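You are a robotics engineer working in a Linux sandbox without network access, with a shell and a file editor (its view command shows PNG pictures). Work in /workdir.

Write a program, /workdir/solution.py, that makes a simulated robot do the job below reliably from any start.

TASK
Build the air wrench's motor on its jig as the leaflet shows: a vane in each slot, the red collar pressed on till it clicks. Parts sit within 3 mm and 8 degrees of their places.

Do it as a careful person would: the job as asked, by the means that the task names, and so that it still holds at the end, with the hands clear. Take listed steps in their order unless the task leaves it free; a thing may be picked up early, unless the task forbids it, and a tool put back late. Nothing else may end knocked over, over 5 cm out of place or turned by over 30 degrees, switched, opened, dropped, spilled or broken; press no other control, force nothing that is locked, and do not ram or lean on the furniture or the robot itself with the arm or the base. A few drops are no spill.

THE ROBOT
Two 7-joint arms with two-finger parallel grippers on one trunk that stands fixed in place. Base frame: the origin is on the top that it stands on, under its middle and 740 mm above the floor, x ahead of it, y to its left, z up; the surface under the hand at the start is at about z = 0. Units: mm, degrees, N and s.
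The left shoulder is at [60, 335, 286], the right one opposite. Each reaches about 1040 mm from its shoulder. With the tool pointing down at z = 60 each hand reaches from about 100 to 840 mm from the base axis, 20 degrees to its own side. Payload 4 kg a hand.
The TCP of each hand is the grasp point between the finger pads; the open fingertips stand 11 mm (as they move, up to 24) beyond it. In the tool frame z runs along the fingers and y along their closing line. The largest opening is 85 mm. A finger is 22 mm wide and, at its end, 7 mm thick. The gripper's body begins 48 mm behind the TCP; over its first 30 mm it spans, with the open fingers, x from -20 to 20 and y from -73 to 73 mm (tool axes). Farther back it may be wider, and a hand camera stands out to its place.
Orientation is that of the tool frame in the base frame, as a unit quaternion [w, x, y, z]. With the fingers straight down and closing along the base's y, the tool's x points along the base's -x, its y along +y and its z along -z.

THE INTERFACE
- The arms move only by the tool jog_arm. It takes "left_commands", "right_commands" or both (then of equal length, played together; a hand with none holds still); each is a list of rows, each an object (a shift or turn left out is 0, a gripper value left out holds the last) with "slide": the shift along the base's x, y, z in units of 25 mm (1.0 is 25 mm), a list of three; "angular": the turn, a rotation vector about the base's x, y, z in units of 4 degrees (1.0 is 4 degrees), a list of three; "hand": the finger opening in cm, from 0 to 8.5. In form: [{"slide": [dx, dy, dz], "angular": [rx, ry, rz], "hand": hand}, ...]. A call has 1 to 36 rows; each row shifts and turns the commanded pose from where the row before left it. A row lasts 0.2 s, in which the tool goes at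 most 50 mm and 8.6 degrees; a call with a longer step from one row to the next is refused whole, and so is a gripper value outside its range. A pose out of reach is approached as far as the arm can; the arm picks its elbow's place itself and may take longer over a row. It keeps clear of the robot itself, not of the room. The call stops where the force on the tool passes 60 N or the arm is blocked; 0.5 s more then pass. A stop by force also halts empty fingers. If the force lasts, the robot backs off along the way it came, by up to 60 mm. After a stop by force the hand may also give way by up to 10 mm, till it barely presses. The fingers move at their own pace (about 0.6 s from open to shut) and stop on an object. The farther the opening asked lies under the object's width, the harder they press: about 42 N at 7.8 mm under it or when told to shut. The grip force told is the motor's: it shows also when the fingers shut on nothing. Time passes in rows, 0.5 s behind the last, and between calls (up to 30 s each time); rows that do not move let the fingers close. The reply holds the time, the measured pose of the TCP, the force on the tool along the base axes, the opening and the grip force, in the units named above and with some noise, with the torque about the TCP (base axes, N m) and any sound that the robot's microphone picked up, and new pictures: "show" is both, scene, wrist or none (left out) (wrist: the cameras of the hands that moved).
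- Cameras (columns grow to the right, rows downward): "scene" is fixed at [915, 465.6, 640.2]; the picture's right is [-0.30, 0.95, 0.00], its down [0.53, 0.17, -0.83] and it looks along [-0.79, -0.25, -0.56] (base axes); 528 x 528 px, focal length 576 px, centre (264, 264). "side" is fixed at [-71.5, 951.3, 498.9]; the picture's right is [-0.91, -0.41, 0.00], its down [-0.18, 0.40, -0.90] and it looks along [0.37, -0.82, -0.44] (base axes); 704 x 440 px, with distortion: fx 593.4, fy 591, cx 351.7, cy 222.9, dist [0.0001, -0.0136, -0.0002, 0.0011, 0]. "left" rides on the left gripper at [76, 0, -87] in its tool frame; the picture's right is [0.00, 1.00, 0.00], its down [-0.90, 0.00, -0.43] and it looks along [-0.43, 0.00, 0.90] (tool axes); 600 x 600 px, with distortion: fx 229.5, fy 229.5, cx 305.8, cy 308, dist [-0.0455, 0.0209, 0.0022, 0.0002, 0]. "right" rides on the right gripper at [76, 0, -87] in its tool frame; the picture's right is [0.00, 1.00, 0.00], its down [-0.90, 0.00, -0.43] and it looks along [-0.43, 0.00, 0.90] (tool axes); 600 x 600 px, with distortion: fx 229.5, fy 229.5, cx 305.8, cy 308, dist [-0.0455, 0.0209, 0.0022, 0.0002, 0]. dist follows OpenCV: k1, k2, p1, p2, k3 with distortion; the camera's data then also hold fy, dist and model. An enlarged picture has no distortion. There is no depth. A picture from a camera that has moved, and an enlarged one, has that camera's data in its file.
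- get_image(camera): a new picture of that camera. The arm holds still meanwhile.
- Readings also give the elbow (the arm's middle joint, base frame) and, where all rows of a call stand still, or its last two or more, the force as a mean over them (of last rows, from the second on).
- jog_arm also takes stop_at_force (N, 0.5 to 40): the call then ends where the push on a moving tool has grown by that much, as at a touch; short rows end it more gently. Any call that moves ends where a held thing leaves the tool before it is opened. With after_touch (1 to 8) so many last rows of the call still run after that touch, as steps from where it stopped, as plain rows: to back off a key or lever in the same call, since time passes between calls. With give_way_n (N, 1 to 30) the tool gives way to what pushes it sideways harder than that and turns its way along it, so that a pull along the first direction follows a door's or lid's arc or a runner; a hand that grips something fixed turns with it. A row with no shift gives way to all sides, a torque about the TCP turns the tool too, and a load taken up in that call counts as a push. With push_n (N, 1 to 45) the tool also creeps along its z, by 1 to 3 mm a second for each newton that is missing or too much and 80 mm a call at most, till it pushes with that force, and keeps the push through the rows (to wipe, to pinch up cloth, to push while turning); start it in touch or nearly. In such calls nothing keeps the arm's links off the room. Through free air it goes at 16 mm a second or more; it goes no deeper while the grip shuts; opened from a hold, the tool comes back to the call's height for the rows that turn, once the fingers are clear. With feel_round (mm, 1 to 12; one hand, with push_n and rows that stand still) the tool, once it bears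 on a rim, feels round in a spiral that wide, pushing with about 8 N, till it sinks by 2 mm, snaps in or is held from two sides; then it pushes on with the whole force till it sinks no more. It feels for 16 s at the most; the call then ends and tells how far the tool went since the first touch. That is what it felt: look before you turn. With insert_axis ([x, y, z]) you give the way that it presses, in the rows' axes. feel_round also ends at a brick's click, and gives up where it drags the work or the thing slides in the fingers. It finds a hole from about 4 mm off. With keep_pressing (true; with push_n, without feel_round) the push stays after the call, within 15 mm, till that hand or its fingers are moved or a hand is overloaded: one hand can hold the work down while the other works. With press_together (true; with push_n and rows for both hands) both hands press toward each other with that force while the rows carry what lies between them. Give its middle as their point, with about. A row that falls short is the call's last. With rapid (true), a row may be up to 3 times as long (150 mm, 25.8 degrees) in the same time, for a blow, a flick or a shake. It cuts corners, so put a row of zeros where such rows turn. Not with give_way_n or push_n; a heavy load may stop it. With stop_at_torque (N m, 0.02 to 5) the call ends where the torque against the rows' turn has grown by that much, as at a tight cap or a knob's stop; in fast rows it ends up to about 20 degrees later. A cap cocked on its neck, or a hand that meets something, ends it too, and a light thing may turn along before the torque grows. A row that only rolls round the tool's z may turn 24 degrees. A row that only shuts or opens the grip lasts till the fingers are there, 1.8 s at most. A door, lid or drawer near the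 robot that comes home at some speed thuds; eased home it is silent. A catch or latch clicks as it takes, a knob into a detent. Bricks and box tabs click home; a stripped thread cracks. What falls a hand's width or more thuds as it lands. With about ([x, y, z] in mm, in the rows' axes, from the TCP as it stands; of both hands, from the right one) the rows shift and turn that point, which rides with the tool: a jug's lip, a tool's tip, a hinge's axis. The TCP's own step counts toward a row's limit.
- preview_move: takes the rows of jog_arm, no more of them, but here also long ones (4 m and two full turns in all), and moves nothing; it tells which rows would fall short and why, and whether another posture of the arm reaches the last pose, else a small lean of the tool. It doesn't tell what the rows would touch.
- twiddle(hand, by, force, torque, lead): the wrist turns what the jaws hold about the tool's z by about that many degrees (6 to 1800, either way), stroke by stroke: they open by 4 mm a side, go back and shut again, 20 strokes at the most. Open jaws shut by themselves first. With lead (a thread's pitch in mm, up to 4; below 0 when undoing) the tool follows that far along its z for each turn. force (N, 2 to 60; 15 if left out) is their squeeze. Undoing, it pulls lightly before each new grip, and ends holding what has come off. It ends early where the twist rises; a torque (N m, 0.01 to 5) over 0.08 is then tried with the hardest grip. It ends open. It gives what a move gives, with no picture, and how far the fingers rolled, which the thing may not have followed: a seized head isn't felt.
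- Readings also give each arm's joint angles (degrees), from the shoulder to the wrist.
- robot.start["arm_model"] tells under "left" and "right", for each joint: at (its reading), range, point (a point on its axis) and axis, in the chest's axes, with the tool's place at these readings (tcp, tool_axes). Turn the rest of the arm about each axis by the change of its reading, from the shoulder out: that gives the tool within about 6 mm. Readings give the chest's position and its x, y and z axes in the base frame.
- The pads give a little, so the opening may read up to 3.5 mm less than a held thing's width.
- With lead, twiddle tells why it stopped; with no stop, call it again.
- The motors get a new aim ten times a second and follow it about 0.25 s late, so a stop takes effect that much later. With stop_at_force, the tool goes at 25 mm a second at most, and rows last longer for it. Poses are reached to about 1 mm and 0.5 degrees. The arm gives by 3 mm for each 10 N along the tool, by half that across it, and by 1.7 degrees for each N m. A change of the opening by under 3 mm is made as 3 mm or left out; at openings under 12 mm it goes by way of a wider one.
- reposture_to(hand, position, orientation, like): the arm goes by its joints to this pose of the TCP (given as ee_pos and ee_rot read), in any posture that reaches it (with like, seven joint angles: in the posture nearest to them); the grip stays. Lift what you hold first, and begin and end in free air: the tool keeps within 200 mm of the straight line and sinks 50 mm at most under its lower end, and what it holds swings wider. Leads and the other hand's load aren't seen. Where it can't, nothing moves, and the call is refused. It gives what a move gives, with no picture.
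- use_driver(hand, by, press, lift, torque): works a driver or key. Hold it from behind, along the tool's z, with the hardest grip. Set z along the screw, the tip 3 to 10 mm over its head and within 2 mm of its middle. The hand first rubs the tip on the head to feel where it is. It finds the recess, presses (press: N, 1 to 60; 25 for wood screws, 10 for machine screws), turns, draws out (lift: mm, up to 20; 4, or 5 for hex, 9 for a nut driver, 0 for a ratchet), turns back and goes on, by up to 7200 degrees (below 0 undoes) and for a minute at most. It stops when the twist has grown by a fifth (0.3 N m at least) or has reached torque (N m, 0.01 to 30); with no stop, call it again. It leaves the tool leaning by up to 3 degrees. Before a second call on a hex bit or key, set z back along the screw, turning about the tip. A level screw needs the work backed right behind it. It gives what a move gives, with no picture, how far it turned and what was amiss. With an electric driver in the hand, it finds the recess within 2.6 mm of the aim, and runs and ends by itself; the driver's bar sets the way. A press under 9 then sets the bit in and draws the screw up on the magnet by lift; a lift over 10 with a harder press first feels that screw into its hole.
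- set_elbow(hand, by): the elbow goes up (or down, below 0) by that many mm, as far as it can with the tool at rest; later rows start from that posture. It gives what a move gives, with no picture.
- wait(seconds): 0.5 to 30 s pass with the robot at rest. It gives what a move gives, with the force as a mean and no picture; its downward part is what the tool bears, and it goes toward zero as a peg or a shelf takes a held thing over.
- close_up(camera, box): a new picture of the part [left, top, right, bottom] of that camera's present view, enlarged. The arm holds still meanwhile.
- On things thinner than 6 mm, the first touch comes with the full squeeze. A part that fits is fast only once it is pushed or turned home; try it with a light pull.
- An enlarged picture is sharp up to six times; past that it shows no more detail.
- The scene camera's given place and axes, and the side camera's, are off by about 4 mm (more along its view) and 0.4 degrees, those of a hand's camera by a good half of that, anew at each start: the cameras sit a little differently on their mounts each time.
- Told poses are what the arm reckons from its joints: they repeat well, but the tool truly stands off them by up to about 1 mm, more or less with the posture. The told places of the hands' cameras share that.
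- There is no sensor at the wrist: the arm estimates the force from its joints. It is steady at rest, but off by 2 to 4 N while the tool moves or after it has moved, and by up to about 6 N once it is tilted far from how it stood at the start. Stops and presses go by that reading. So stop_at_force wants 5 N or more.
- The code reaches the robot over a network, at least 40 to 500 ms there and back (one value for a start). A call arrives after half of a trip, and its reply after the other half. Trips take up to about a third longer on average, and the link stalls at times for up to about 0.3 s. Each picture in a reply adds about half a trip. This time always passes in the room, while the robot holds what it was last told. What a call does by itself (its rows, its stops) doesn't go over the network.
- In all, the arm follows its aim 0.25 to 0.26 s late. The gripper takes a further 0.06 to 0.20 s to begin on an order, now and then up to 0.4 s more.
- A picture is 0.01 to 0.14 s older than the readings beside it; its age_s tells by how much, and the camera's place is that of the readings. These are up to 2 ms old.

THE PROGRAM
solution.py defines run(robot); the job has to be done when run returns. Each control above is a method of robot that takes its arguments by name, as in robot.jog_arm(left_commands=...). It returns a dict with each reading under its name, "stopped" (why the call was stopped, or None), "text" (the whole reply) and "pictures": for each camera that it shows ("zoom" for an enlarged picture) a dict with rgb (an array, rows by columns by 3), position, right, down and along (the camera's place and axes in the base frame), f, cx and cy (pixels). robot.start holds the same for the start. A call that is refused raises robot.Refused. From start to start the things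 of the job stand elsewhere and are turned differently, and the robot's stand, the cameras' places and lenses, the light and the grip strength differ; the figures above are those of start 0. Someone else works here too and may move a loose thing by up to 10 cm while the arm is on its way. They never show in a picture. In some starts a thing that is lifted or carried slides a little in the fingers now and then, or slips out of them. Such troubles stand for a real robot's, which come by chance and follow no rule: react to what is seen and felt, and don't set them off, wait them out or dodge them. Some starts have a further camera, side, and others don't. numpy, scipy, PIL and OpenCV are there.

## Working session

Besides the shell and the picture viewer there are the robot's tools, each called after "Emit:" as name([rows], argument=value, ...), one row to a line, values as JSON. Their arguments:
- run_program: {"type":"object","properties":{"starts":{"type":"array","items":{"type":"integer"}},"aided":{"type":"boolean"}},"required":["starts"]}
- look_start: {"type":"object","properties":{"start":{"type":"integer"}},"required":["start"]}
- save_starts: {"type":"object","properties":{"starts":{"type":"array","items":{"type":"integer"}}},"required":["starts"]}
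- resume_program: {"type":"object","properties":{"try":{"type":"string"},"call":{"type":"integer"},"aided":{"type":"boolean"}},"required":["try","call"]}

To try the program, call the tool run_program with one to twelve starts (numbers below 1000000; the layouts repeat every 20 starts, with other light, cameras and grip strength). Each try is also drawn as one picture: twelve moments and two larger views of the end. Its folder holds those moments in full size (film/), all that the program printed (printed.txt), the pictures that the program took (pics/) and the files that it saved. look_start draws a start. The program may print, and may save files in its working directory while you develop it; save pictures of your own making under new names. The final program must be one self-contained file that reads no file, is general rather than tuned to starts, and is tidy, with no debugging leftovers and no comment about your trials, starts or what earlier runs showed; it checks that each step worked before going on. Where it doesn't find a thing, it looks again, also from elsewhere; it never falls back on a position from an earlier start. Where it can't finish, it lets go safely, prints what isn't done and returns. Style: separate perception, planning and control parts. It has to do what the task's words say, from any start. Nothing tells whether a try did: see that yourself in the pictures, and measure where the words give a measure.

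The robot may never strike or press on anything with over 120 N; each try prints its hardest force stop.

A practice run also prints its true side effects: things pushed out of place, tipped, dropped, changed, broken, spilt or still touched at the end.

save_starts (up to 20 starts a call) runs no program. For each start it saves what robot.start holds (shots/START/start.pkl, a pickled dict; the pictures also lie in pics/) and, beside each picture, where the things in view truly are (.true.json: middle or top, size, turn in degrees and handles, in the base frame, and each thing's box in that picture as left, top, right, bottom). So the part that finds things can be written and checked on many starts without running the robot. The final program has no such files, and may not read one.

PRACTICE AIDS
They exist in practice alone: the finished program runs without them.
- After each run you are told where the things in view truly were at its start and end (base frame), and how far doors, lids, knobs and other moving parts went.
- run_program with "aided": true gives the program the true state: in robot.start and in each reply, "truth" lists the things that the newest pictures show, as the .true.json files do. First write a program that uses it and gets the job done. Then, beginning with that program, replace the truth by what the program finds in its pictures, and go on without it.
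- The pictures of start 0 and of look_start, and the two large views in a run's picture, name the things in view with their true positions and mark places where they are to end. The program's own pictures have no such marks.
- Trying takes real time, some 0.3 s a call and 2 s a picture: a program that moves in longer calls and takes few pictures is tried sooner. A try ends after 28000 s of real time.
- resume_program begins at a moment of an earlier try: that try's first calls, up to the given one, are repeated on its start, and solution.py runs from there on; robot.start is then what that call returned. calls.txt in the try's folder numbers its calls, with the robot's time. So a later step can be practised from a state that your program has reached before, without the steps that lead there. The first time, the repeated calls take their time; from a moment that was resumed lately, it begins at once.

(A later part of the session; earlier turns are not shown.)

```bash
cd /workdir && cat src/40_arm.py && cat src/10_head.py
```

```text
# ======================================================================================
# Control: one arm and its camera
# ======================================================================================

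class Setback(Exception):
    """A step went wrong in a way that another try may mend."""


class Arm:
    MOST_ROWS = 36
    TOUCH = 7.0    # the growth in force that counts as a touch
    AXIAL_GIVE, SIDE_GIVE, OUTWARD_GIVE = 0.3, 0.15, 0.1    # mm for each N

    def __init__(self, robot, side):
        self.robot, self.side = robot, side
        start = robot.start
        second_joint = np.array(start["arm_model"][side]["point"][1])
        self.reach = Reach(start["chest position"] + second_joint @ np.array(start["chest axes"]))
        self._read(start)
        self.aim, self._readings = self.pose, 1    # the commanded pose, from which rows count
        self.load, self.held = None, None          # the part in the fingers, and its pose in the tool frame
        self.load_width = 0.0
        self.parked = self.clicked = False
        self.camera = Camera(self)

    def _read(self, reply):
        w, x, y, z = reply[f"{self.side}_ee_rot"]
        self.pose = shift(*reply[f"{self.side}_ee_pos"])
        self.pose[:3, :3] = Rotation.from_quat([x, y, z, w]).as_matrix()
        self.opening = float(reply[f"{self.side}_gripper_width"])
        self.force = np.array(reply[f"{self.side}_wrist_force"], float)
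        self.joints, self.elbow = reply[f"{self.side}_joint angles"], reply[f"{self.side}_elbow"]

    @property
    def roll(self):
        """The tool's turn against the arm, on the side of 0 on which the last joint stands."""
        by_joint = 180 + self.joints[6] * (1 if self.side == "right" else -1)
        return by_joint + wrapped(self.reach.roll(self.pose) - by_joint)

    def shape(self):
        """The hand with its load, in the tool frame."""
        hand = hand_shape(float(np.clip(round(self.opening), 0, 85)))
        return hand if self.load is None else hand + part_shape(self.load.kind).at(self.held)

    def _rows(self, poses):
        return [{"slide": ((origin(pose) - origin(before)) / 25).tolist(),
                 "angular": (rotation_vector(pose @ inverse(before)) / 4).tolist()}
                for before, pose in zip([self.aim] + poses, poses)]

    def can_follow(self, poses):
        every = -(-len(poses) // (self.MOST_ROWS - 1))
        rows = self._rows(poses[::-every][::-1])
        return "fall short" not in self.robot.preview_move(**{f"{self.side}_commands": rows})["text"]

    def jog(self, poses, opening=None, **options):
        """Takes the tool through the poses, a row for each, till it is stopped. Gives the last reply."""
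        poses = [row for before, pose in zip([self.aim] + poses, poses) for row in straight(before, pose, 45)]
        for first in range(0, len(poses), self.MOST_ROWS):
            chunk = poses[first:first + self.MOST_ROWS]
            rows = self._rows(chunk)
            if opening is not None:
                rows[0]["hand"] = min(opening, 85.0) / 10
            reply = self.robot.jog_arm(**{f"{self.side}_commands": rows}, **options)
            self._read(reply)
            self.clicked |= any(sound in reply["text"] for sound in ("click", "snap"))
            if reply["stopped"]:
                self.aim, self._readings = self.pose, 1
                break
            self.aim = chunk[-1]
        return reply

    def is_at(self, pose):
        return apart(self.pose, pose) < 2.5 and angle_between(self.pose, pose) < 2.0

    def follow(self, poses, opening=None):
        """Takes the tool through poses in free air."""
        goal = poses[-1]
        stopped = self.jog(poses, opening)["stopped"]
        if not self.is_at(goal):
            self.aim, self._readings = self.pose, 1
            if not stopped and apart(self.pose, goal) < 25:
                stopped = self.jog(straight(self.aim, goal, 4))["stopped"]
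        if stopped or not self.is_at(goal):
            self.aim = self.pose
            raise Setback(f"the {self.side} arm didn't get through: {stopped or 'out of reach'}")
        # The commanded pose isn't told; each reading scatters about it.
        self._readings = min(self._readings + 1, 6)
        self.aim = blend(self.aim, self.pose, 1 / self._readings)

    def glide(self, goal, step=12.0):
        """A straight move through free air that ends slowly, for the arm is exact only when slow."""
        near = blend(goal, self.aim, min(1.0, 3.0 / max(apart(goal, self.aim), 1e-6)))
        self.follow(straight(self.aim, near, step) + straight(near, goal, 1.0))

    def feel_along(self, poses, force=TOUCH):
        """A slow move that ends at a touch. Tells whether it got to the end untouched."""
        return not self.jog(poses, stop_at_force=force)["stopped"] and self.is_at(poses[-1])

    def rise(self, height):
        """Goes straight up, slowly at first, till the hand and its load are above this height."""
        by = height - self.shape().at(self.aim).points[:, 2].min()
        if by > 0:
            first = raised(self.aim, min(by, 12))
            self.follow(straight(self.aim, first, 4) + (straight(first, raised(self.aim, by), 12) if by > 12 else []))

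    def raise_elbow(self):
        """The elbow sinks to one side as the tool turns; this brings it back up."""
        lack = self.reach.elbow_height(self.pose) - self.elbow[2]
        if lack > 20:
            self._read(self.robot.set_elbow(hand=self.side, by=float(lack - 4)))

    def unwind(self):
        """Goes back to the plain posture; the tool strays meanwhile and needs room."""
        x, y, z, w = Rotation.from_matrix(self.aim[:3, :3]).as_quat().tolist()
        try:
            self._read(self.robot.reposture_to(hand=self.side, position=origin(self.aim).tolist(), orientation=[w, x, y, z],
                                               like=[float(angle) for angle in self.reach.joints(self.aim)]))
        except self.robot.Refused:
            return
        self.aim, self._readings = self.pose, 1

    def grip(self, opening):
        self.jog([self.aim], opening)

    def grips(self):
        """Whether the fingers are still as far apart as their load is wide."""
        self.jog([self.aim] * 3)
        return abs(self.opening - self.load_width + 1) < 2.5

    def feel_round(self):
        """From a touch, lets the load find its way down in a small spiral."""
        self.jog([self.aim] * 2, push_n=10.0, feel_round=3.0, insert_axis=[0, 0, -1])
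        self.aim, self._readings = raised(self.pose, -10 * self.AXIAL_GIVE), 0

    def press(self, force, lowest, home):
        """From a touch, pushes straight down with up to this force. Gives the height that the TCP reached.

        It ends early at a click, at the lowest height, or when the tool stands still at or below home.
        Under load the arm gives upward and outward from its shoulder; the aim makes up for both.
        """
        start, rest, outward = origin(self.pose), self.force, direction(self.reach.azimuth(self.pose))
        heights = [np.inf, np.inf, start[2]]
        for _ in range(30):
            load, bottomed = self.force - rest, heights[-1] < home and heights[-3] - heights[-1] < 0.4
            if self.clicked or bottomed or load[2] > force - 2 or heights[-1] < lowest:
                break
            more = min(force - load[2], 8.0)
            stray = (origin(self.pose) - start - self.SIDE_GIVE * load) * [1, 1, 0]
            step = -more * (self.OUTWARD_GIVE * outward + [0, 0, self.AXIAL_GIVE]) - 0.5 * stray
            stopped = self.jog(straight(self.aim, shift(*step) @ self.aim, 1.2))["stopped"]
            heights.append(self.pose[2, 3])
            if stopped:
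                break
        self.jog(straight(self.aim, shift(*(start + [0, 0, 1] - origin(self.aim))) @ self.aim, 2.5))
        return min(heights)


class Camera:
    """The camera on an arm's hand."""
    SHARPEST = 6.0    # the greatest enlargement that shows more

    def __init__(self, arm):
        self.arm, self.correction = arm, np.eye(4)
        self.latest = self._wide(arm.robot.start)
        self.mount = inverse(arm.pose) @ self.latest.told

    def _wide(self, reply):
        view = View(reply["pictures"][self.arm.side], self.correction)
        view.hide(self.arm.shape().at(self.arm.pose).outlines[:7])
        return view

    def wide(self):
        self.latest = self._wide(self.arm.robot.get_image(camera=self.arm.side))
        return self.latest

    def close(self, point, size):
        """An enlarged picture that shows about size mm around the point."""
        pose, lens = self.arm.pose @ self.mount @ self.correction, self.latest
        side = min(lens.rgb.shape[:2])
        depth = max((point - origin(pose)) @ pose[:3, 2], 20.0)
        span = int(np.clip(size * lens.focal[0] / depth, side / self.SHARPEST, side))
        left, top = np.clip(lens.project(point, pose) - span / 2, 0, side - span).astype(int).tolist()
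        reply = self.arm.robot.close_up(camera=self.arm.side, box=[left, top, left + span, top + span])
        return View(reply["pictures"]["zoom"], self.correction, lens.mat)


class Crew:
    """The two arms at the bench: one works while the other is parked."""

    def __init__(self, robot):
        self.arms = {side: Arm(robot, side) for side in ("left", "right")}
        self.reaches = {side: arm.reach for side, arm in self.arms.items()}
        self.bench = Bench([reach.shoulder for reach in self.reaches.values()])
        self.busy = None

    def holder(self):
        return next((arm for arm in self.arms.values() if arm.load is not None), None)

    def obstacles(self, arm):
        others = [other.shape().at(other.pose) for other in self.arms.values() if other is not arm]
        return self.bench.things(without=arm.load) + others

    def _route(self, arm, goal):
        return route(arm.reach, arm.aim, arm.roll, goal, arm.shape(), self.obstacles(arm))

    def travel(self, arm, goal, opening=None):
        """Takes the tool to the goal, above all that stands on the bench."""
        way = self._route(arm, goal)
        if way is not None and (abs(arm.joints[2]) > 75 or not arm.can_follow(way[0] + way[1])):
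            self._unwind(arm)
            way = self._route(arm, goal)
            way = way if way is not None and arm.can_follow(way[0] + way[1]) else None
        if way is None:
            raise Setback(f"the {arm.side} arm has no way there")
        arm.follow(way[0], opening)
        arm.raise_elbow()
        if way[1]:
            arm.follow(way[1])

    def _unwind(self, arm):
        """Sorts the arm's joints out, high up and where its upper arm stands nearly upright."""
        azimuth = arm.reach.azimuth(arm.aim)
        for swing in (0, 25, -25, 50, -50):
            spot = arm.reach.shoulder + 340 * direction(azimuth + swing)
            tool = pointing_down([*spot[:2], 290], azimuth + swing + np.clip(arm.roll, 45, 315))
            if arm.shape().at(tool).gaps(self.obstacles(arm), far=60).min() < 60:
                continue
            way = self._route(arm, tool)
            if way is not None and arm.can_follow(way[0] + way[1]):
                arm.follow(way[0] + way[1])
                arm.raise_elbow()
                arm.unwind()
                return

    def park(self, arm):
        """Swings the arm out to its own side, as far as there is room."""
        for azimuth in np.array([85, 60, 35, 10, -15]) * np.sign(arm.reach.shoulder[1]):
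            for out, height in ((360, 220), (290, 200), (230, 200)):
                spot = arm.reach.shoulder + out * direction(azimuth)
                tool = pointing_down([*spot[:2], height], azimuth + np.clip(arm.roll, 100, 260))
                if arm.shape().at(tool).gaps(self.obstacles(arm)).min() < 20:
                    continue
                way = self._route(arm, tool)
                if way is not None and max(pose[2, 3] for pose in way[0]) < 400:
                    self.travel(arm, tool)
                    if abs(arm.joints[2]) > 12:
                        arm.unwind()
                    arm.parked = True
                    return
        raise Setback(f"there is no room to park the {arm.side} arm")

    def use(self, side):
        """The arm of this side, with the other one out of its way."""
        for other in self.arms.values():
            if other.side != side and not other.parked:
                self.park(other)
        self.busy, self.arms[side].parked = side, False
        return self.arms[side]
"""Builds the air wrench's motor on its jig, in the order of the leaflet.

The file has four parts: geometry (what the things are like), perception (where they
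are), planning (how to take and carry them) and control (the moves and the job itself).
Units are mm, degrees and N. A pose is a 4 x 4 matrix.
"""
from collections import Counter
from dataclasses import dataclass, field
from functools import cached_property, lru_cache

import cv2
import numpy as np
from scipy.optimize import least_squares
from scipy.spatial.transform import Rotation


# ======================================================================================
# Geometry
# ======================================================================================

def shift(x=0.0, y=0.0, z=0.0):
    pose = np.eye(4)
    pose[:3, 3] = x, y, z
    return pose


def screw(motion):
    """The pose for a shift and a rotation vector, six numbers in all."""
    pose = shift(*motion[:3])
    pose[:3, :3] = cv2.Rodrigues(np.radians(np.asarray(motion[3:], float)))[0]
    return pose


def turn(x=0.0, y=0.0, z=0.0):
    return screw([0, 0, 0, x, y, z])


def upright(position, yaw=0.0):
    return shift(*position) @ turn(z=yaw)


def inverse(pose):
    result = np.eye(4)
    result[:3, :3] = pose[:3, :3].T
    result[:3, 3] = -pose[:3, :3].T @ pose[:3, 3]
    return result


def moved(pose, points):
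    return np.asarray(points, float) @ pose[:3, :3].T + pose[:3, 3]


def origin(pose):
    return pose[:3, 3].copy()


def rotation_vector(pose):
    return Rotation.from_matrix(pose[:3, :3]).as_rotvec(degrees=True)


def bearing_of(vector):
    return np.degrees(np.arctan2(vector[1], vector[0]))


def heading(pose):
    """The turn about the vertical, told by the pose's y axis."""
    return bearing_of(pose[:3, 1]) - 90.0


def tilt_of(pose):
    return np.degrees(np.arccos(np.clip(pose[2, 2], -1, 1)))


def direction(angle):
    return np.array([np.cos(np.radians(angle)), np.sin(np.radians(angle)), 0.0])


def wrapped(angle, period=360.0):
    return (angle + period / 2) % period - period / 2


def length(vector):
    return float(np.linalg.norm(vector))


def apart(first, second):
    """The distance between two poses' origins."""
    return length(first[:3, 3] - second[:3, 3])


def angle_between(first, second):
    return length(rotation_vector(first @ inverse(second)))


# A part's origin is the middle of its underside, z is its axis and x points to its dowel
# hole, along a slot (rotor) or along its width (vane). The jig's origin is on the bench.
JIG_FLOOR = 30.0
JIG_RIM = 33.6
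PIN_OFFSET = 23.0       # from the motor's axis to the dowel
BORE_OFFSET = -3.5      # from the motor's axis to that of the cylinder's bore
ROTOR_SHOULDER = 55.7   # the top of the slotted body, above the rotor's lower end
ROTOR_STUB = 12.0
VANE_RADIUS = 11.6      # from the motor's axis to a vane's middle
SLOT_ANGLES = (30, -30, 90, -90, 150, -150)
POCKET_FLOOR = 8.0      # where the vanes stand in their rack and the dowel in its stand
RACK_TOP = 20.0
RACK_POCKETS = (-75, -45, -15, 15, 45, 75)
STAND_TOP = 22.0
STAND_POCKET = -35.0


@dataclass(frozen=True)
class Kind:
    name: str
    height: float
    width: float     # between the fingers
    tips: float      # height of the fingertips on the part when it is held
    seat: float      # height of its underside in the built motor
    period: float    # the turn about its axis after which it looks the same; 0 if round
    bulk: tuple      # cylinders that contain it: radius, bottom, top
    colour: str
    chamfer: float = 0.5
    pressed: bool = False    # whether it is a push fit

    @property
    def top(self):
        """The height of its top in the built motor."""
        return self.seat + self.height

    @property
    def lying(self):
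        """Its pose when it lies on its side with its top toward x and its thickest length at the origin."""
        radius, bottom, top = max(self.bulk)
        if self is VANE:
            return shift(z=self.width / 2) @ turn(y=90) @ turn(z=90) @ shift(z=-self.height / 2)
        return shift(z=radius) @ turn(y=90) @ shift(z=-(bottom + top) / 2)


DOWEL = Kind("dowel", 92, 5, 72, 14.0, 0, ((2.5, 0, 92),), "grey", 1.0, pressed=True)
BRONZE = Kind("bronze end plate", 15, 58, 5.2, 30.0, 360, ((29, 0, 12), (16, 12, 15)), "orange")
ROTOR = Kind("rotor", 80, 12, 61, 33.0, 60, ((6, 0, 80), (16.5, ROTOR_STUB, ROTOR_SHOULDER)), "grey", 1.0)
CYLINDER = Kind("cylinder", 47, 58, 25, 42.0, 360, ((29, 0, 47),), "dark")
VANE = Kind("vane", 43, 3, 38.5, 45.0, 180, ((4.75, 0, 43),), "orange")
ALLOY = Kind("alloy end plate", 12, 58, 2.8, 89.0, 360, ((29, 0, 12),), "bright")
BEARING = Kind("bearing", 8, 28, 2.8, 93.0, 0, ((14, 0, 8),), "blue", pressed=True)
COLLAR = Kind("collar", 9, 22, 2.8, 101.0, 0, ((11, 0, 9),), "red", pressed=True)
```

```bash
cd /workdir && cat src/22_edges.py && cat src/30_room.py src/23_finding.py
```

```text
# ======================================================================================
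# Perception: exact poses, from edges in enlarged pictures
# ======================================================================================

class Outline:
    """Points on the edges of a thing, with the edges' directions, in the thing's frame."""

    def __init__(self, points, tangents):
        self.points, self.tangents = np.asarray(points, float), np.asarray(tangents, float)

    def __add__(self, other):
        return Outline(np.vstack([self.points, other.points]), np.vstack([self.tangents, other.tangents]))

    def at(self, pose):
        return Outline(moved(pose, self.points), self.tangents @ pose[:3, :3].T)

    def around(self, angles):
        return joined([self.at(turn(z=angle)) for angle in angles])

    def seen(self, view, pose, screens):
        """The part of the outline that none of the shapes hides from the camera."""
        points = moved(pose, self.points)
        rays = origin(view.pose) - points
        ranges = np.linalg.norm(rays, axis=1, keepdims=True)
        steps = np.minimum(np.r_[1:12:1.5, 12:100:3], ranges - 45)    # short of the camera's own housing
        probes = points[:, None] + (steps / ranges)[..., None] * rays[:, None]
        hidden = (joined(screens).distances(probes.reshape(-1, 3)) < -0.3).reshape(len(points), -1).any(axis=1)
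        return self if hidden.mean() > 0.8 else Outline(self.points[~hidden], self.tangents[~hidden])

    def in_picture(self, view, pose):
        """Pixel positions and unit normals."""
        pixels = view.project(moved(pose, self.points))
        along = view.project(moved(pose, self.points + 0.05 * self.tangents)) - pixels
        along /= np.linalg.norm(along, axis=1, keepdims=True) + 1e-12
        return pixels, np.stack([along[:, 1], -along[:, 0]], axis=1)

    def scale(self, view, pose):
        return view.pixels_per_mm(moved(pose, self.points.mean(axis=0)))


def circle(radius, z, x=0.0, y=0.0, count=60, span=(0, 360)):
    angles = np.radians(span[0] + (np.arange(count) + 0.5) * (span[1] - span[0]) / count)
    cos, sin, zero = np.cos(angles), np.sin(angles), np.zeros(count)
    return Outline(np.stack([x + radius * cos, y + radius * sin, zero + z], axis=1), np.stack([-sin, cos, zero], axis=1))


def line(start, end, count=8):
    start, end = np.array(start, float), np.array(end, float)
    steps = (np.arange(count)[:, None] + 0.5) / count
    return Outline(start + steps * (end - start), np.tile((end - start) / length(end - start), (count, 1)))


def rectangle(half_x, half_y, z, inset=0.5, counts=(10, 4)):
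    return (line((inset - half_x, -half_y, z), (half_x - inset, -half_y, z), counts[0])
            + line((half_x, inset - half_y, z), (half_x, half_y - inset, z), counts[1])).around((0, 180))


def bolts(x, y, z, radius):
    return (circle(radius, z, x, y, 12) + circle(radius, z, -x, y, 12)).around((0, 180))


def rotor_sectors():
    return (line((8, 2.2, ROTOR_SHOULDER), (15, 2.2, ROTOR_SHOULDER), 7)
            + line((8, -2.2, ROTOR_SHOULDER), (15, -2.2, ROTOR_SHOULDER), 7)).around(range(0, 360, 60))


# For each thing: the edges that tell where it is, and those that tell how it is turned.
RINGS = {
    "jig": circle(30.8, JIG_RIM) + circle(35.9, JIG_RIM),
    "rack": rectangle(21.5, 99.5, 5, 3, (8, 24)) + bolts(16.5, 95, 7.5, 2.5),
    "stand": rectangle(27.5, 61.5, 5, 3, (10, 20)) + bolts(22.5, 57, 7.5, 2.7),
    "shaft": circle(4.8, ROTOR.height, count=40),
    DOWEL: circle(1.55, 92, count=24),
    BRONZE: circle(28.45, 12, count=90) + circle(6.7, 15, count=30),
    ROTOR: circle(4.8, 80, count=30) + circle(15.95, ROTOR_SHOULDER, count=8, span=(11, 49)).around(range(0, 360, 60)),
    CYLINDER: circle(28.45, 47, count=90),
    VANE: rectangle(4.5, 1.5, 43),
    ALLOY: circle(28.45, 12, count=90) + circle(14.55, 12, count=40),
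    BEARING: circle(6.7, 8, count=40) + circle(8.85, 8) + circle(11.0, 8) + circle(13.4, 8),
    COLLAR: circle(10.25, 9) + circle(6.9, 9),
}
RINGS["plate"] = RINGS[BRONZE]
KEYS = {
    "jig": circle(3.1, JIG_FLOOR, PIN_OFFSET, count=20) + circle(4.75, JIG_FLOOR, PIN_OFFSET, count=24) + bolts(35, 45, 13.1, 4),
    "stand": circle(7, STAND_TOP, y=30, count=24),
    BRONZE: circle(3.3, 12, PIN_OFFSET, count=24) + circle(19.8, 15, BORE_OFFSET, count=30),
    ROTOR: rotor_sectors(),
    CYLINDER: circle(3.0, 47, PIN_OFFSET, count=24) + circle(21.2, 47, BORE_OFFSET, count=30),
    ALLOY: circle(3.3, 12, PIN_OFFSET, count=24),
}


def outline_of(thing):
    return RINGS[thing] + KEYS[thing] if thing in KEYS else RINGS[thing]


def silhouette(view, kind, pose):
    """The lower edges and the flanks of a part, as this camera sees them."""
    eye = moved(inverse(pose), origin(view.pose))
    if kind is VANE:
        x = 4.6 * np.sign(eye[0])
        return (line((x, -1.0, 0.2), (x, 1.0, 0.2), 12) + line((-x, -0.4, 42.8), (-x, 0.4, 42.8), 8)
                + joined([line((x, y, 1), (x, y, 42), 24) for y in (-1.5, 1.5)]))
    edges = []
    for radius, bottom, top in kind.bulk if kind is ROTOR else kind.bulk[:1]:
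        facing, half = bearing_of(eye), np.degrees(np.arccos(min(1.0, radius / length(eye[:2]))))
        edges.append(circle(radius, bottom + kind.chamfer, count=30 if radius > 8 else 14,
                            span=(facing - 0.9 * half, facing + 0.9 * half)))
        for side in (facing - half, facing + half) if top - bottom > 20 else ():
            edges.append(line(radius * direction(side) + [0, 0, bottom + 2], radius * direction(side) + [0, 0, top - 2],
                              6 if kind is DOWEL else 14))
    return joined(edges)


def edge_offsets(view, pixels, normals, window):
    """How far along each normal the clearest edge lies (pixels), and how clear it is (0 to 1)."""
    steps = np.arange(-np.ceil(window) - 1, np.ceil(window) + 1.1, 0.5)
    sideways = np.stack([-normals[:, 1], normals[:, 0]], axis=1)
    spots = pixels[:, None] + steps[:, None] * normals[:, None]
    profile = sum(View.sample(view.tones, spots + k * sideways[:, None]) for k in (-2, -1, 0, 1, 2)) / 5
    slope = np.linalg.norm(np.gradient(profile, 0.5, axis=1), axis=-1)
    peaks = (slope[:, 1:-1] >= slope[:, :-2]) & (slope[:, 1:-1] > slope[:, 2:])
    best = 1 + np.argmax(peaks * slope[:, 1:-1] * np.exp(-0.7 * (steps[1:-1] / window) ** 2), axis=1)
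    rows = np.arange(len(best))
    before, peak, after = slope[rows, best - 1], slope[rows, best], slope[rows, best + 1]
    offsets = steps[best] + np.clip(0.25 * (before - after) / (before - 2 * peak + after - 1e-9), -0.5, 0.5)
    return offsets, np.clip((peak - 0.006) / 0.02, 0, 1) * view.shows(pixels) * peaks.any(axis=1)


def edge_field(view, sigma):
    """At each pixel, how much edge there is nearby and which way it runs, as three products."""
    gx, gy = (cv2.Sobel(view.tones, cv2.CV_32F, *order) / 8 for order in ((1, 0), (0, 1)))
    strength = np.sqrt((gx * gx + gy * gy).sum(-1))
    gain = (np.clip((strength - 0.005) / 0.04, 0, 1) / (strength + 1e-6) ** 2)[..., None]
    products = gain * np.stack([(gx * gx).sum(-1), 2 * (gx * gy).sum(-1), (gy * gy).sum(-1)], axis=-1)
    return cv2.GaussianBlur(products.astype(np.float32), (0, 0), sigma) * max(1.0, sigma / 1.5)


def search_edges(view, outline, pose, reach, turns=(0,), step=0.5):
    """The pose within reach of the given one, in its own plane, where the outline fits best."""
    xs, ys = (np.arange(-each, each + 1e-6, step) if each else np.zeros(1) for each in np.broadcast_to(reach, 2))
    shifts = np.array([(x, y, 0) for x in xs for y in ys]) @ pose[:3, :3].T
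    edges = edge_field(view, max(1.0, 0.6 * step * outline.scale(view, pose)))
    best_score, best = -1.0, pose
    for angle in turns:
        turned = pose @ turn(z=angle)
        nx, ny = outline.in_picture(view, turned)[1].T
        pixels = view.project(moved(turned, outline.points)[None] + shifts[:, None])
        crosswise = np.stack([2 * nx * nx - 1, 2 * nx * ny, 2 * ny * ny - 1], axis=1)
        scores = (np.clip((View.sample(edges, pixels) * crosswise).sum(-1), 0, 1) * view.shows(pixels)).mean(axis=1)
        if scores.max() > best_score:
            best_score, best = scores.max(), shift(*shifts[scores.argmax()]) @ turned
    return best


FLAT = (5, 5, 0, 0, 0, 10)    # how freely a fit may shift (mm) and turn (degrees) a thing
ROUND = (5, 5, 0, 0, 0, 0)
LOOSE = (5, 5, 3, 0.4, 0.4, 5)    # for a camera that isn't calibrated yet


def fit_edges(view, outline, pose, freedom=FLAT, windows=(1.0, 0.6, 0.4, 0.4)):
    """Fits the outline to the picture. Gives the pose and the share of the outline that is on edges."""
    freedom = np.array(freedom, float)
    free, scale, motion = freedom > 0, outline.scale(view, pose), np.zeros(6)

    def posed(values):
        motion[free] = values
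        return pose @ screw(motion)

    values = np.zeros(free.sum())
    for window in windows:
        pixels, normals = outline.in_picture(view, posed(values))
        offsets, weights = edge_offsets(view, pixels, normals, max(2.0, window * scale))
        edges = pixels + offsets[:, None] * normals

        def errors(trial):
            misses = ((view.project(moved(posed(trial), outline.points)) - edges) * normals).sum(1) / scale
            return np.concatenate([weights * misses / 0.12, trial / freedom[free]])

        values = least_squares(errors, values, loss="soft_l1", max_nfev=12).x
    return posed(values), support(view, outline, posed(values))


def support(view, outline, pose, tolerance=0.35):
    """The share of the outline that lies on edges of the picture."""
    scale = outline.scale(view, pose)
    offsets, weights = edge_offsets(view, *outline.in_picture(view, pose), max(2.0, tolerance * scale))
    return float(np.mean(np.minimum(1, 2 * weights) * (abs(offsets) < max(1.0, tolerance * scale))))


def measure(view, thing, guess, reach, turns, screens=(), freedom=FLAT):
    """Finds the exact pose of a level thing near the guess. Gives the pose and how well it fits (0 to 1).

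    The thing may be turned by any of the turns; screens are shapes that may hide some of it.
    """
    def seen(outline, pose):
        own = [part_shape(thing).at(pose)] if thing is ROTOR else []
        return outline.seen(view, pose, [*screens, *own]) if screens or own else outline

    rings, step = seen(RINGS[thing], guess), 0.25 if thing is VANE else max(0.5, reach / 14)
    if thing in ("rack", "stand", VANE):
        pose = search_edges(view, rings, guess, reach, [each for each in turns if abs(each) < 90], step)
        pose, _ = fit_edges(view, rings, pose, FLAT, (max(step, 0.6), 0.6, 0.4))
    else:
        pose, _ = fit_edges(view, rings, search_edges(view, rings, guess, reach, (0,), step), ROUND)
    if thing not in KEYS:
        return pose, support(view, rings, pose)
    pose = search_edges(view, KEYS[thing], pose, 0, turns)
    rings, key = seen(RINGS[thing], pose), seen(KEYS[thing], pose)
    pose, _ = fit_edges(view, rings + key, pose, freedom, (1.5, 1.0, 0.6, 0.4, 0.4) if freedom is LOOSE else (1.0, 0.6, 0.4, 0.4))
    return pose, min(support(view, rings, pose), support(view, key, pose))


SMALL_TURNS = np.arange(-6, 7, 1.5)


def any_turns(kind):
    return SMALL_TURNS if kind is VANE else np.arange(0, kind.period or 1, 1.5)


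def measure_held(view, kind, tool, held, opening, screens=()):
    """A part's pose in the tool frame, which may have slid from held, and how well it fits.

    Between the flat pads a part can only shift along them and swing about the closing line. One
    picture tells little about distance, so a shift across the fingers is the last thing believed.
    """
    pads = tool @ shift(x=held[0, 3] * (kind.height < 20), z=tip_reach(opening) - 3) @ turn(x=90)
    screens = [hand_shape(max(0, round(opening - 2.5))).at(tool), *screens]
    best = None
    for reach in ((0, 0), (0, 12), (5, 12))[:2 if kind in (DOWEL, VANE) else 3]:
        pose = tool @ held
        for finely in (False, True):
            outline = silhouette(view, kind, pose) if kind is VANE else outline_of(kind) + silhouette(view, kind, pose)
            outline = outline.seen(view, pose, screens + [part_shape(kind).at(pose)]).at(inverse(pads) @ pose)
            frame = pads if finely or not any(reach) else search_edges(view, outline, pads, reach, np.arange(-15, 16, 1.5), 0.7)
            frame, _ = fit_edges(view, outline, frame, (reach[0] / 5, 3, 0.5, 0.3, 3 if kind in KEYS else 0, 4))
            pose, fit = frame @ inverse(pads) @ pose, support(view, outline, frame, 0.25)
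        if best is None or fit > best[1] + 0.12:
            best = inverse(tool) @ pose, fit
        if best[1] > 0.85:
            break
    return best


def measure_lying(view, kind, guess, reach):
    """Like measure, for a part that lies on its side; the guess is a level pose under its thickest length."""
    found = []
    for flip in (0, 180) if kind is ROTOR else (0,):
        frame = guess @ turn(z=flip)
        for finely in (False, True):
            pose = frame @ kind.lying
            if kind is VANE:
                outline = rectangle(kind.height / 2, 4.6, kind.width, 1, (16, 6))
            else:
                tops = joined([circle(radius, top - kind.chamfer, count=24) for radius, _, top in kind.bulk])
                outline = (silhouette(view, kind, pose) + tops).seen(view, pose, [part_shape(kind).at(pose)]).at(kind.lying)
            if not finely:
                frame = search_edges(view, outline, frame, reach, np.arange(-12, 13, 1.5), max(0.5, reach / 12))
            frame, fit = fit_edges(view, outline, frame)
        found.append((frame @ kind.lying, fit))
    return max(found, key=lambda each: each[1])


def measure_built(view, kind, seat, screens):
    """The pose of a part that should be at its seat, and how well it fits.

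    A vane may stand out of its slot and the dowel may lean; a big part may stand proud or tilted.
    """
    if kind is VANE:
        return measure(view, kind, seat @ shift(x=3), (4.25, 1.0), SMALL_TURNS, screens)
    if kind.pressed:
        return measure(view, kind, seat, 6 if kind is DOWEL else 2, (0,), screens)
    outline = outline_of(kind).seen(view, seat, screens + [part_shape(kind).at(seat)] * (kind is ROTOR))
    found = []
    for lift in (0, 3, 6, 10, 15):
        pose = search_edges(view, outline, seat @ shift(z=lift), 1.5)
        found.append(fit_edges(view, outline, pose, (1, 1, 3, 2, 2, 3)))
    return max(found, key=lambda each: each[1] - 0.005 * each[0][2, 3])


def calibrate(views, jigs):
    """The correction to a hand camera's told pose, and the jig's pose, from several views of the jig.

    jigs holds the jig's pose as each view on its own shows it.
    """
    outline = outline_of("jig")
    edges = []
    for view, pose in zip(views, jigs):
        pixels, normals = outline.in_picture(view, pose)
        offsets, weights = edge_offsets(view, pixels, normals, 2.5)
        edges.append((pixels + offsets[:, None] * normals, normals, weights))
    start = upright([*np.mean([origin(jig) for jig in jigs], axis=0)[:2], 0], heading(jigs[0]))

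    def unpack(values):
        return screw(values[:6]), start @ screw([values[6], values[7], 0, 0, 0, values[8]])

    def errors(values):
        correction, jig = unpack(values)
        points, strays = moved(jig, outline.points), values[9:].reshape(-1, 6)
        terms = [values[:3] / 3.0, values[3:6] / 0.3, (strays / [0.3, 0.3, 0.3, 0.04, 0.04, 0.04]).ravel()]
        for view, (pixels, normals, weights), stray in zip(views, edges, strays):
            misses = ((view.project(points, view.told @ correction @ screw(stray)) - pixels) * normals).sum(1)
            terms.append(np.sign(misses) * np.sqrt(2 * np.hypot(1, weights * misses / 0.7) - 2) * 0.5)
        return np.concatenate(terms)

    return unpack(least_squares(errors, np.zeros(9 + 6 * len(views)), max_nfev=25).x)


# ======================================================================================
# Planning: the room that things take
# ======================================================================================

POLE_SHAPE = post(52, 0, 70) + box((-114, 74), (-32, 32), (0, 110)) + post(34, 0, 900)
ARM_BASE_SHAPE = post(58, 0, 360)
WALL_SHAPE = box((0, 100), (-900, 900), (0, 415))
FIXTURE_SHAPES = {
    "jig": box((-41, 41), (-51, 51), (0, 14)) + post(36, 0, JIG_RIM),
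    "rack": box((-23, 23), (-101, 101), (0, 10)) + box((-13, 13), (-91, 91), (0, RACK_TOP)),
    "stand": box((-29, 29), (-63, 63), (0, 10)) + box((-19, 19), (-51, 51), (0, STAND_TOP)),
    "leaflet": box((-12, 60), (-LEAFLET_WIDTH / 2 - 12, LEAFLET_WIDTH / 2 + 12), (0, 340)).at(
        turn(y=np.degrees(np.arctan2(LEAFLET_DEPTH, LEAFLET_HEIGHT)))),
}


@dataclass(eq=False)
class Part:
    kind: Kind
    angle: float = 0.0          # its turn in the built motor
    pose: np.ndarray = None     # None while it isn't known where it is
    pocket: np.ndarray = None   # where it stands in its rack or stand, if it has one
    inserted: bool = False      # it has been let go into the motor
    built: bool = False         # it has been found to sit right there

    @property
    def lying(self):
        return 45 < tilt_of(self.pose) < 135


class Bench:
    """What is known about the things on the bench."""

    def __init__(self, shoulders):
        self.fixtures = {}
        self.parts = ([Part(kind) for kind in (DOWEL, BRONZE)] + [Part(ROTOR, SLOT_ANGLES[0]), Part(CYLINDER)]
                      + [Part(VANE, angle) for angle in SLOT_ANGLES] + [Part(kind) for kind in (ALLOY, BEARING, COLLAR)])
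        self.robot = [POLE_SHAPE] + [ARM_BASE_SHAPE.at(shift(x, y)) for x, y, _ in shoulders]

    @property
    def jig(self):
        return self.fixtures["jig"]

    def part(self, kind):
        return next(part for part in self.parts if part.kind is kind)

    def seat(self, part):
        """The part's pose in the built motor."""
        out = {DOWEL: PIN_OFFSET, VANE: VANE_RADIUS}.get(part.kind, 0.0)
        return self.jig @ turn(z=part.angle) @ shift(x=out, z=part.kind.seat)

    def enter(self, thing, pose):
        """Notes where a thing has been found."""
        if thing not in FIXTURE_SHAPES:
            next(part for part in self.parts if part.kind is thing and part.pose is None).pose = pose
            return
        self.fixtures[thing] = pose
        kind, pockets = {"rack": (VANE, RACK_POCKETS), "stand": (DOWEL, (STAND_POCKET,))}.get(thing, (None, ()))
        for part, y in zip([part for part in self.parts if part.kind is kind], pockets):
            part.pose = part.pocket = pose @ shift(y=y, z=POCKET_FLOOR) @ turn(z=90)

    def motor(self, without=None):
        """The shapes of the parts that are built in and stick out."""
        return [part_shape(part.kind).at(self.seat(part)) for part in self.parts
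                if part.built and part is not without and part.kind is not VANE]

    def furniture(self):
        shapes = self.robot + [FIXTURE_SHAPES[name].at(pose) for name, pose in self.fixtures.items()]
        if "leaflet" in self.fixtures:
            behind = origin(self.fixtures["leaflet"] @ shift(x=LEAFLET_DEPTH))
            shapes.append(WALL_SHAPE.at(upright(behind, heading(self.jig))))
        return shapes

    def things(self, without=None):
        """The shapes of all that stands on the bench; those of loose parts with some room to spare."""
        return self.furniture() + self.motor(without) + [
            part_shape(part.kind, 2.5).at(part.pose) for part in self.parts
            if part is not without and not part.built and part.pose is not None]


# ======================================================================================
# Perception: from hunches in a wide picture to things recognised in an enlarged one
# ======================================================================================

GOOD_FIT = 0.5
TOPPLING = (DOWEL, ROTOR, CYLINDER, VANE)
EITHER_WAY = np.r_[-9:10:1.5, 171:190:1.5]


@dataclass
class Hunch:
    """A place where the colours suggest a thing: a fixture's name or a kind of part."""
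    thing: object
    pose: np.ndarray
    lying: bool = False
    score: float = 0.0

    @property
    def pattern(self):
        return lying_pattern(self.thing) if self.lying else PATTERNS[self.thing]

    @property
    def shape(self):
        if self.thing in FIXTURE_SHAPES:
            return FIXTURE_SHAPES[self.thing].at(self.pose)
        return part_shape(self.thing).at(self.pose @ self.thing.lying if self.lying else self.pose)


def hunches(plan, thing, known, square_to=None):
    """The likeliest places for the thing on a map, clear of the known shapes, best first.

    A fixture stands square to the heading square_to, if that is given.
    """
    def allowed(grid):
        coarse = grid[::4, ::4]
        points = np.column_stack([coarse.reshape(-1, 2), np.full(coarse[..., 0].size, 9.0)])
        free = np.min([shape.distances(points) for shape in known], axis=0).reshape(coarse.shape[:2]) > 3
        return np.repeat(np.repeat(free, 4, axis=0), 4, axis=1)[:grid.shape[0], :grid.shape[1]]

    postures = []
    if thing in FIXTURE_SHAPES:
        postures.append((False, range(0, 180, 5) if square_to is None else (square_to, square_to + 90)))
    elif thing not in (DOWEL, VANE):
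        postures.append((False, (0,)))
    if thing in TOPPLING:
        postures.append((True, range(0, 360 if thing is ROTOR else 180, 15 if thing in (ROTOR, CYLINDER) else 6)))
    found = [Hunch(thing, pose, lying, score) for lying, yaws in postures
             for score, pose in plan.find(Hunch(thing, None, lying).pattern, yaws, allowed=allowed, count=2, spacing=40)]
    return sorted(found, key=lambda hunch: -hunch.score)


def recognise(view, hunch, screens=()):
    """The thing's exact pose if the enlarged picture bears the hunch out, else None."""
    thing = hunch.thing
    if hunch.lying:
        pose, fit = measure_lying(view, thing, hunch.pose, 10)
        level = pose @ inverse(thing.lying)
    else:
        turns = EITHER_WAY if thing in FIXTURE_SHAPES else any_turns(thing)
        pose, fit = measure(view, thing, hunch.pose, 10, turns, screens, LOOSE if thing == "jig" else FLAT)
        level = pose = upright([*origin(pose)[:2], 0], heading(pose))
    colours = likeness(view, hunch.pattern, level)
    note("recognise", getattr(thing, "name", thing), hunch.lying, round(hunch.score, 3), origin(hunch.pose), origin(pose), round(heading(level)), "fit", round(fit, 2), "colours", round(colours, 3))
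    return pose if fit > GOOD_FIT and colours > 0.05 else None
```

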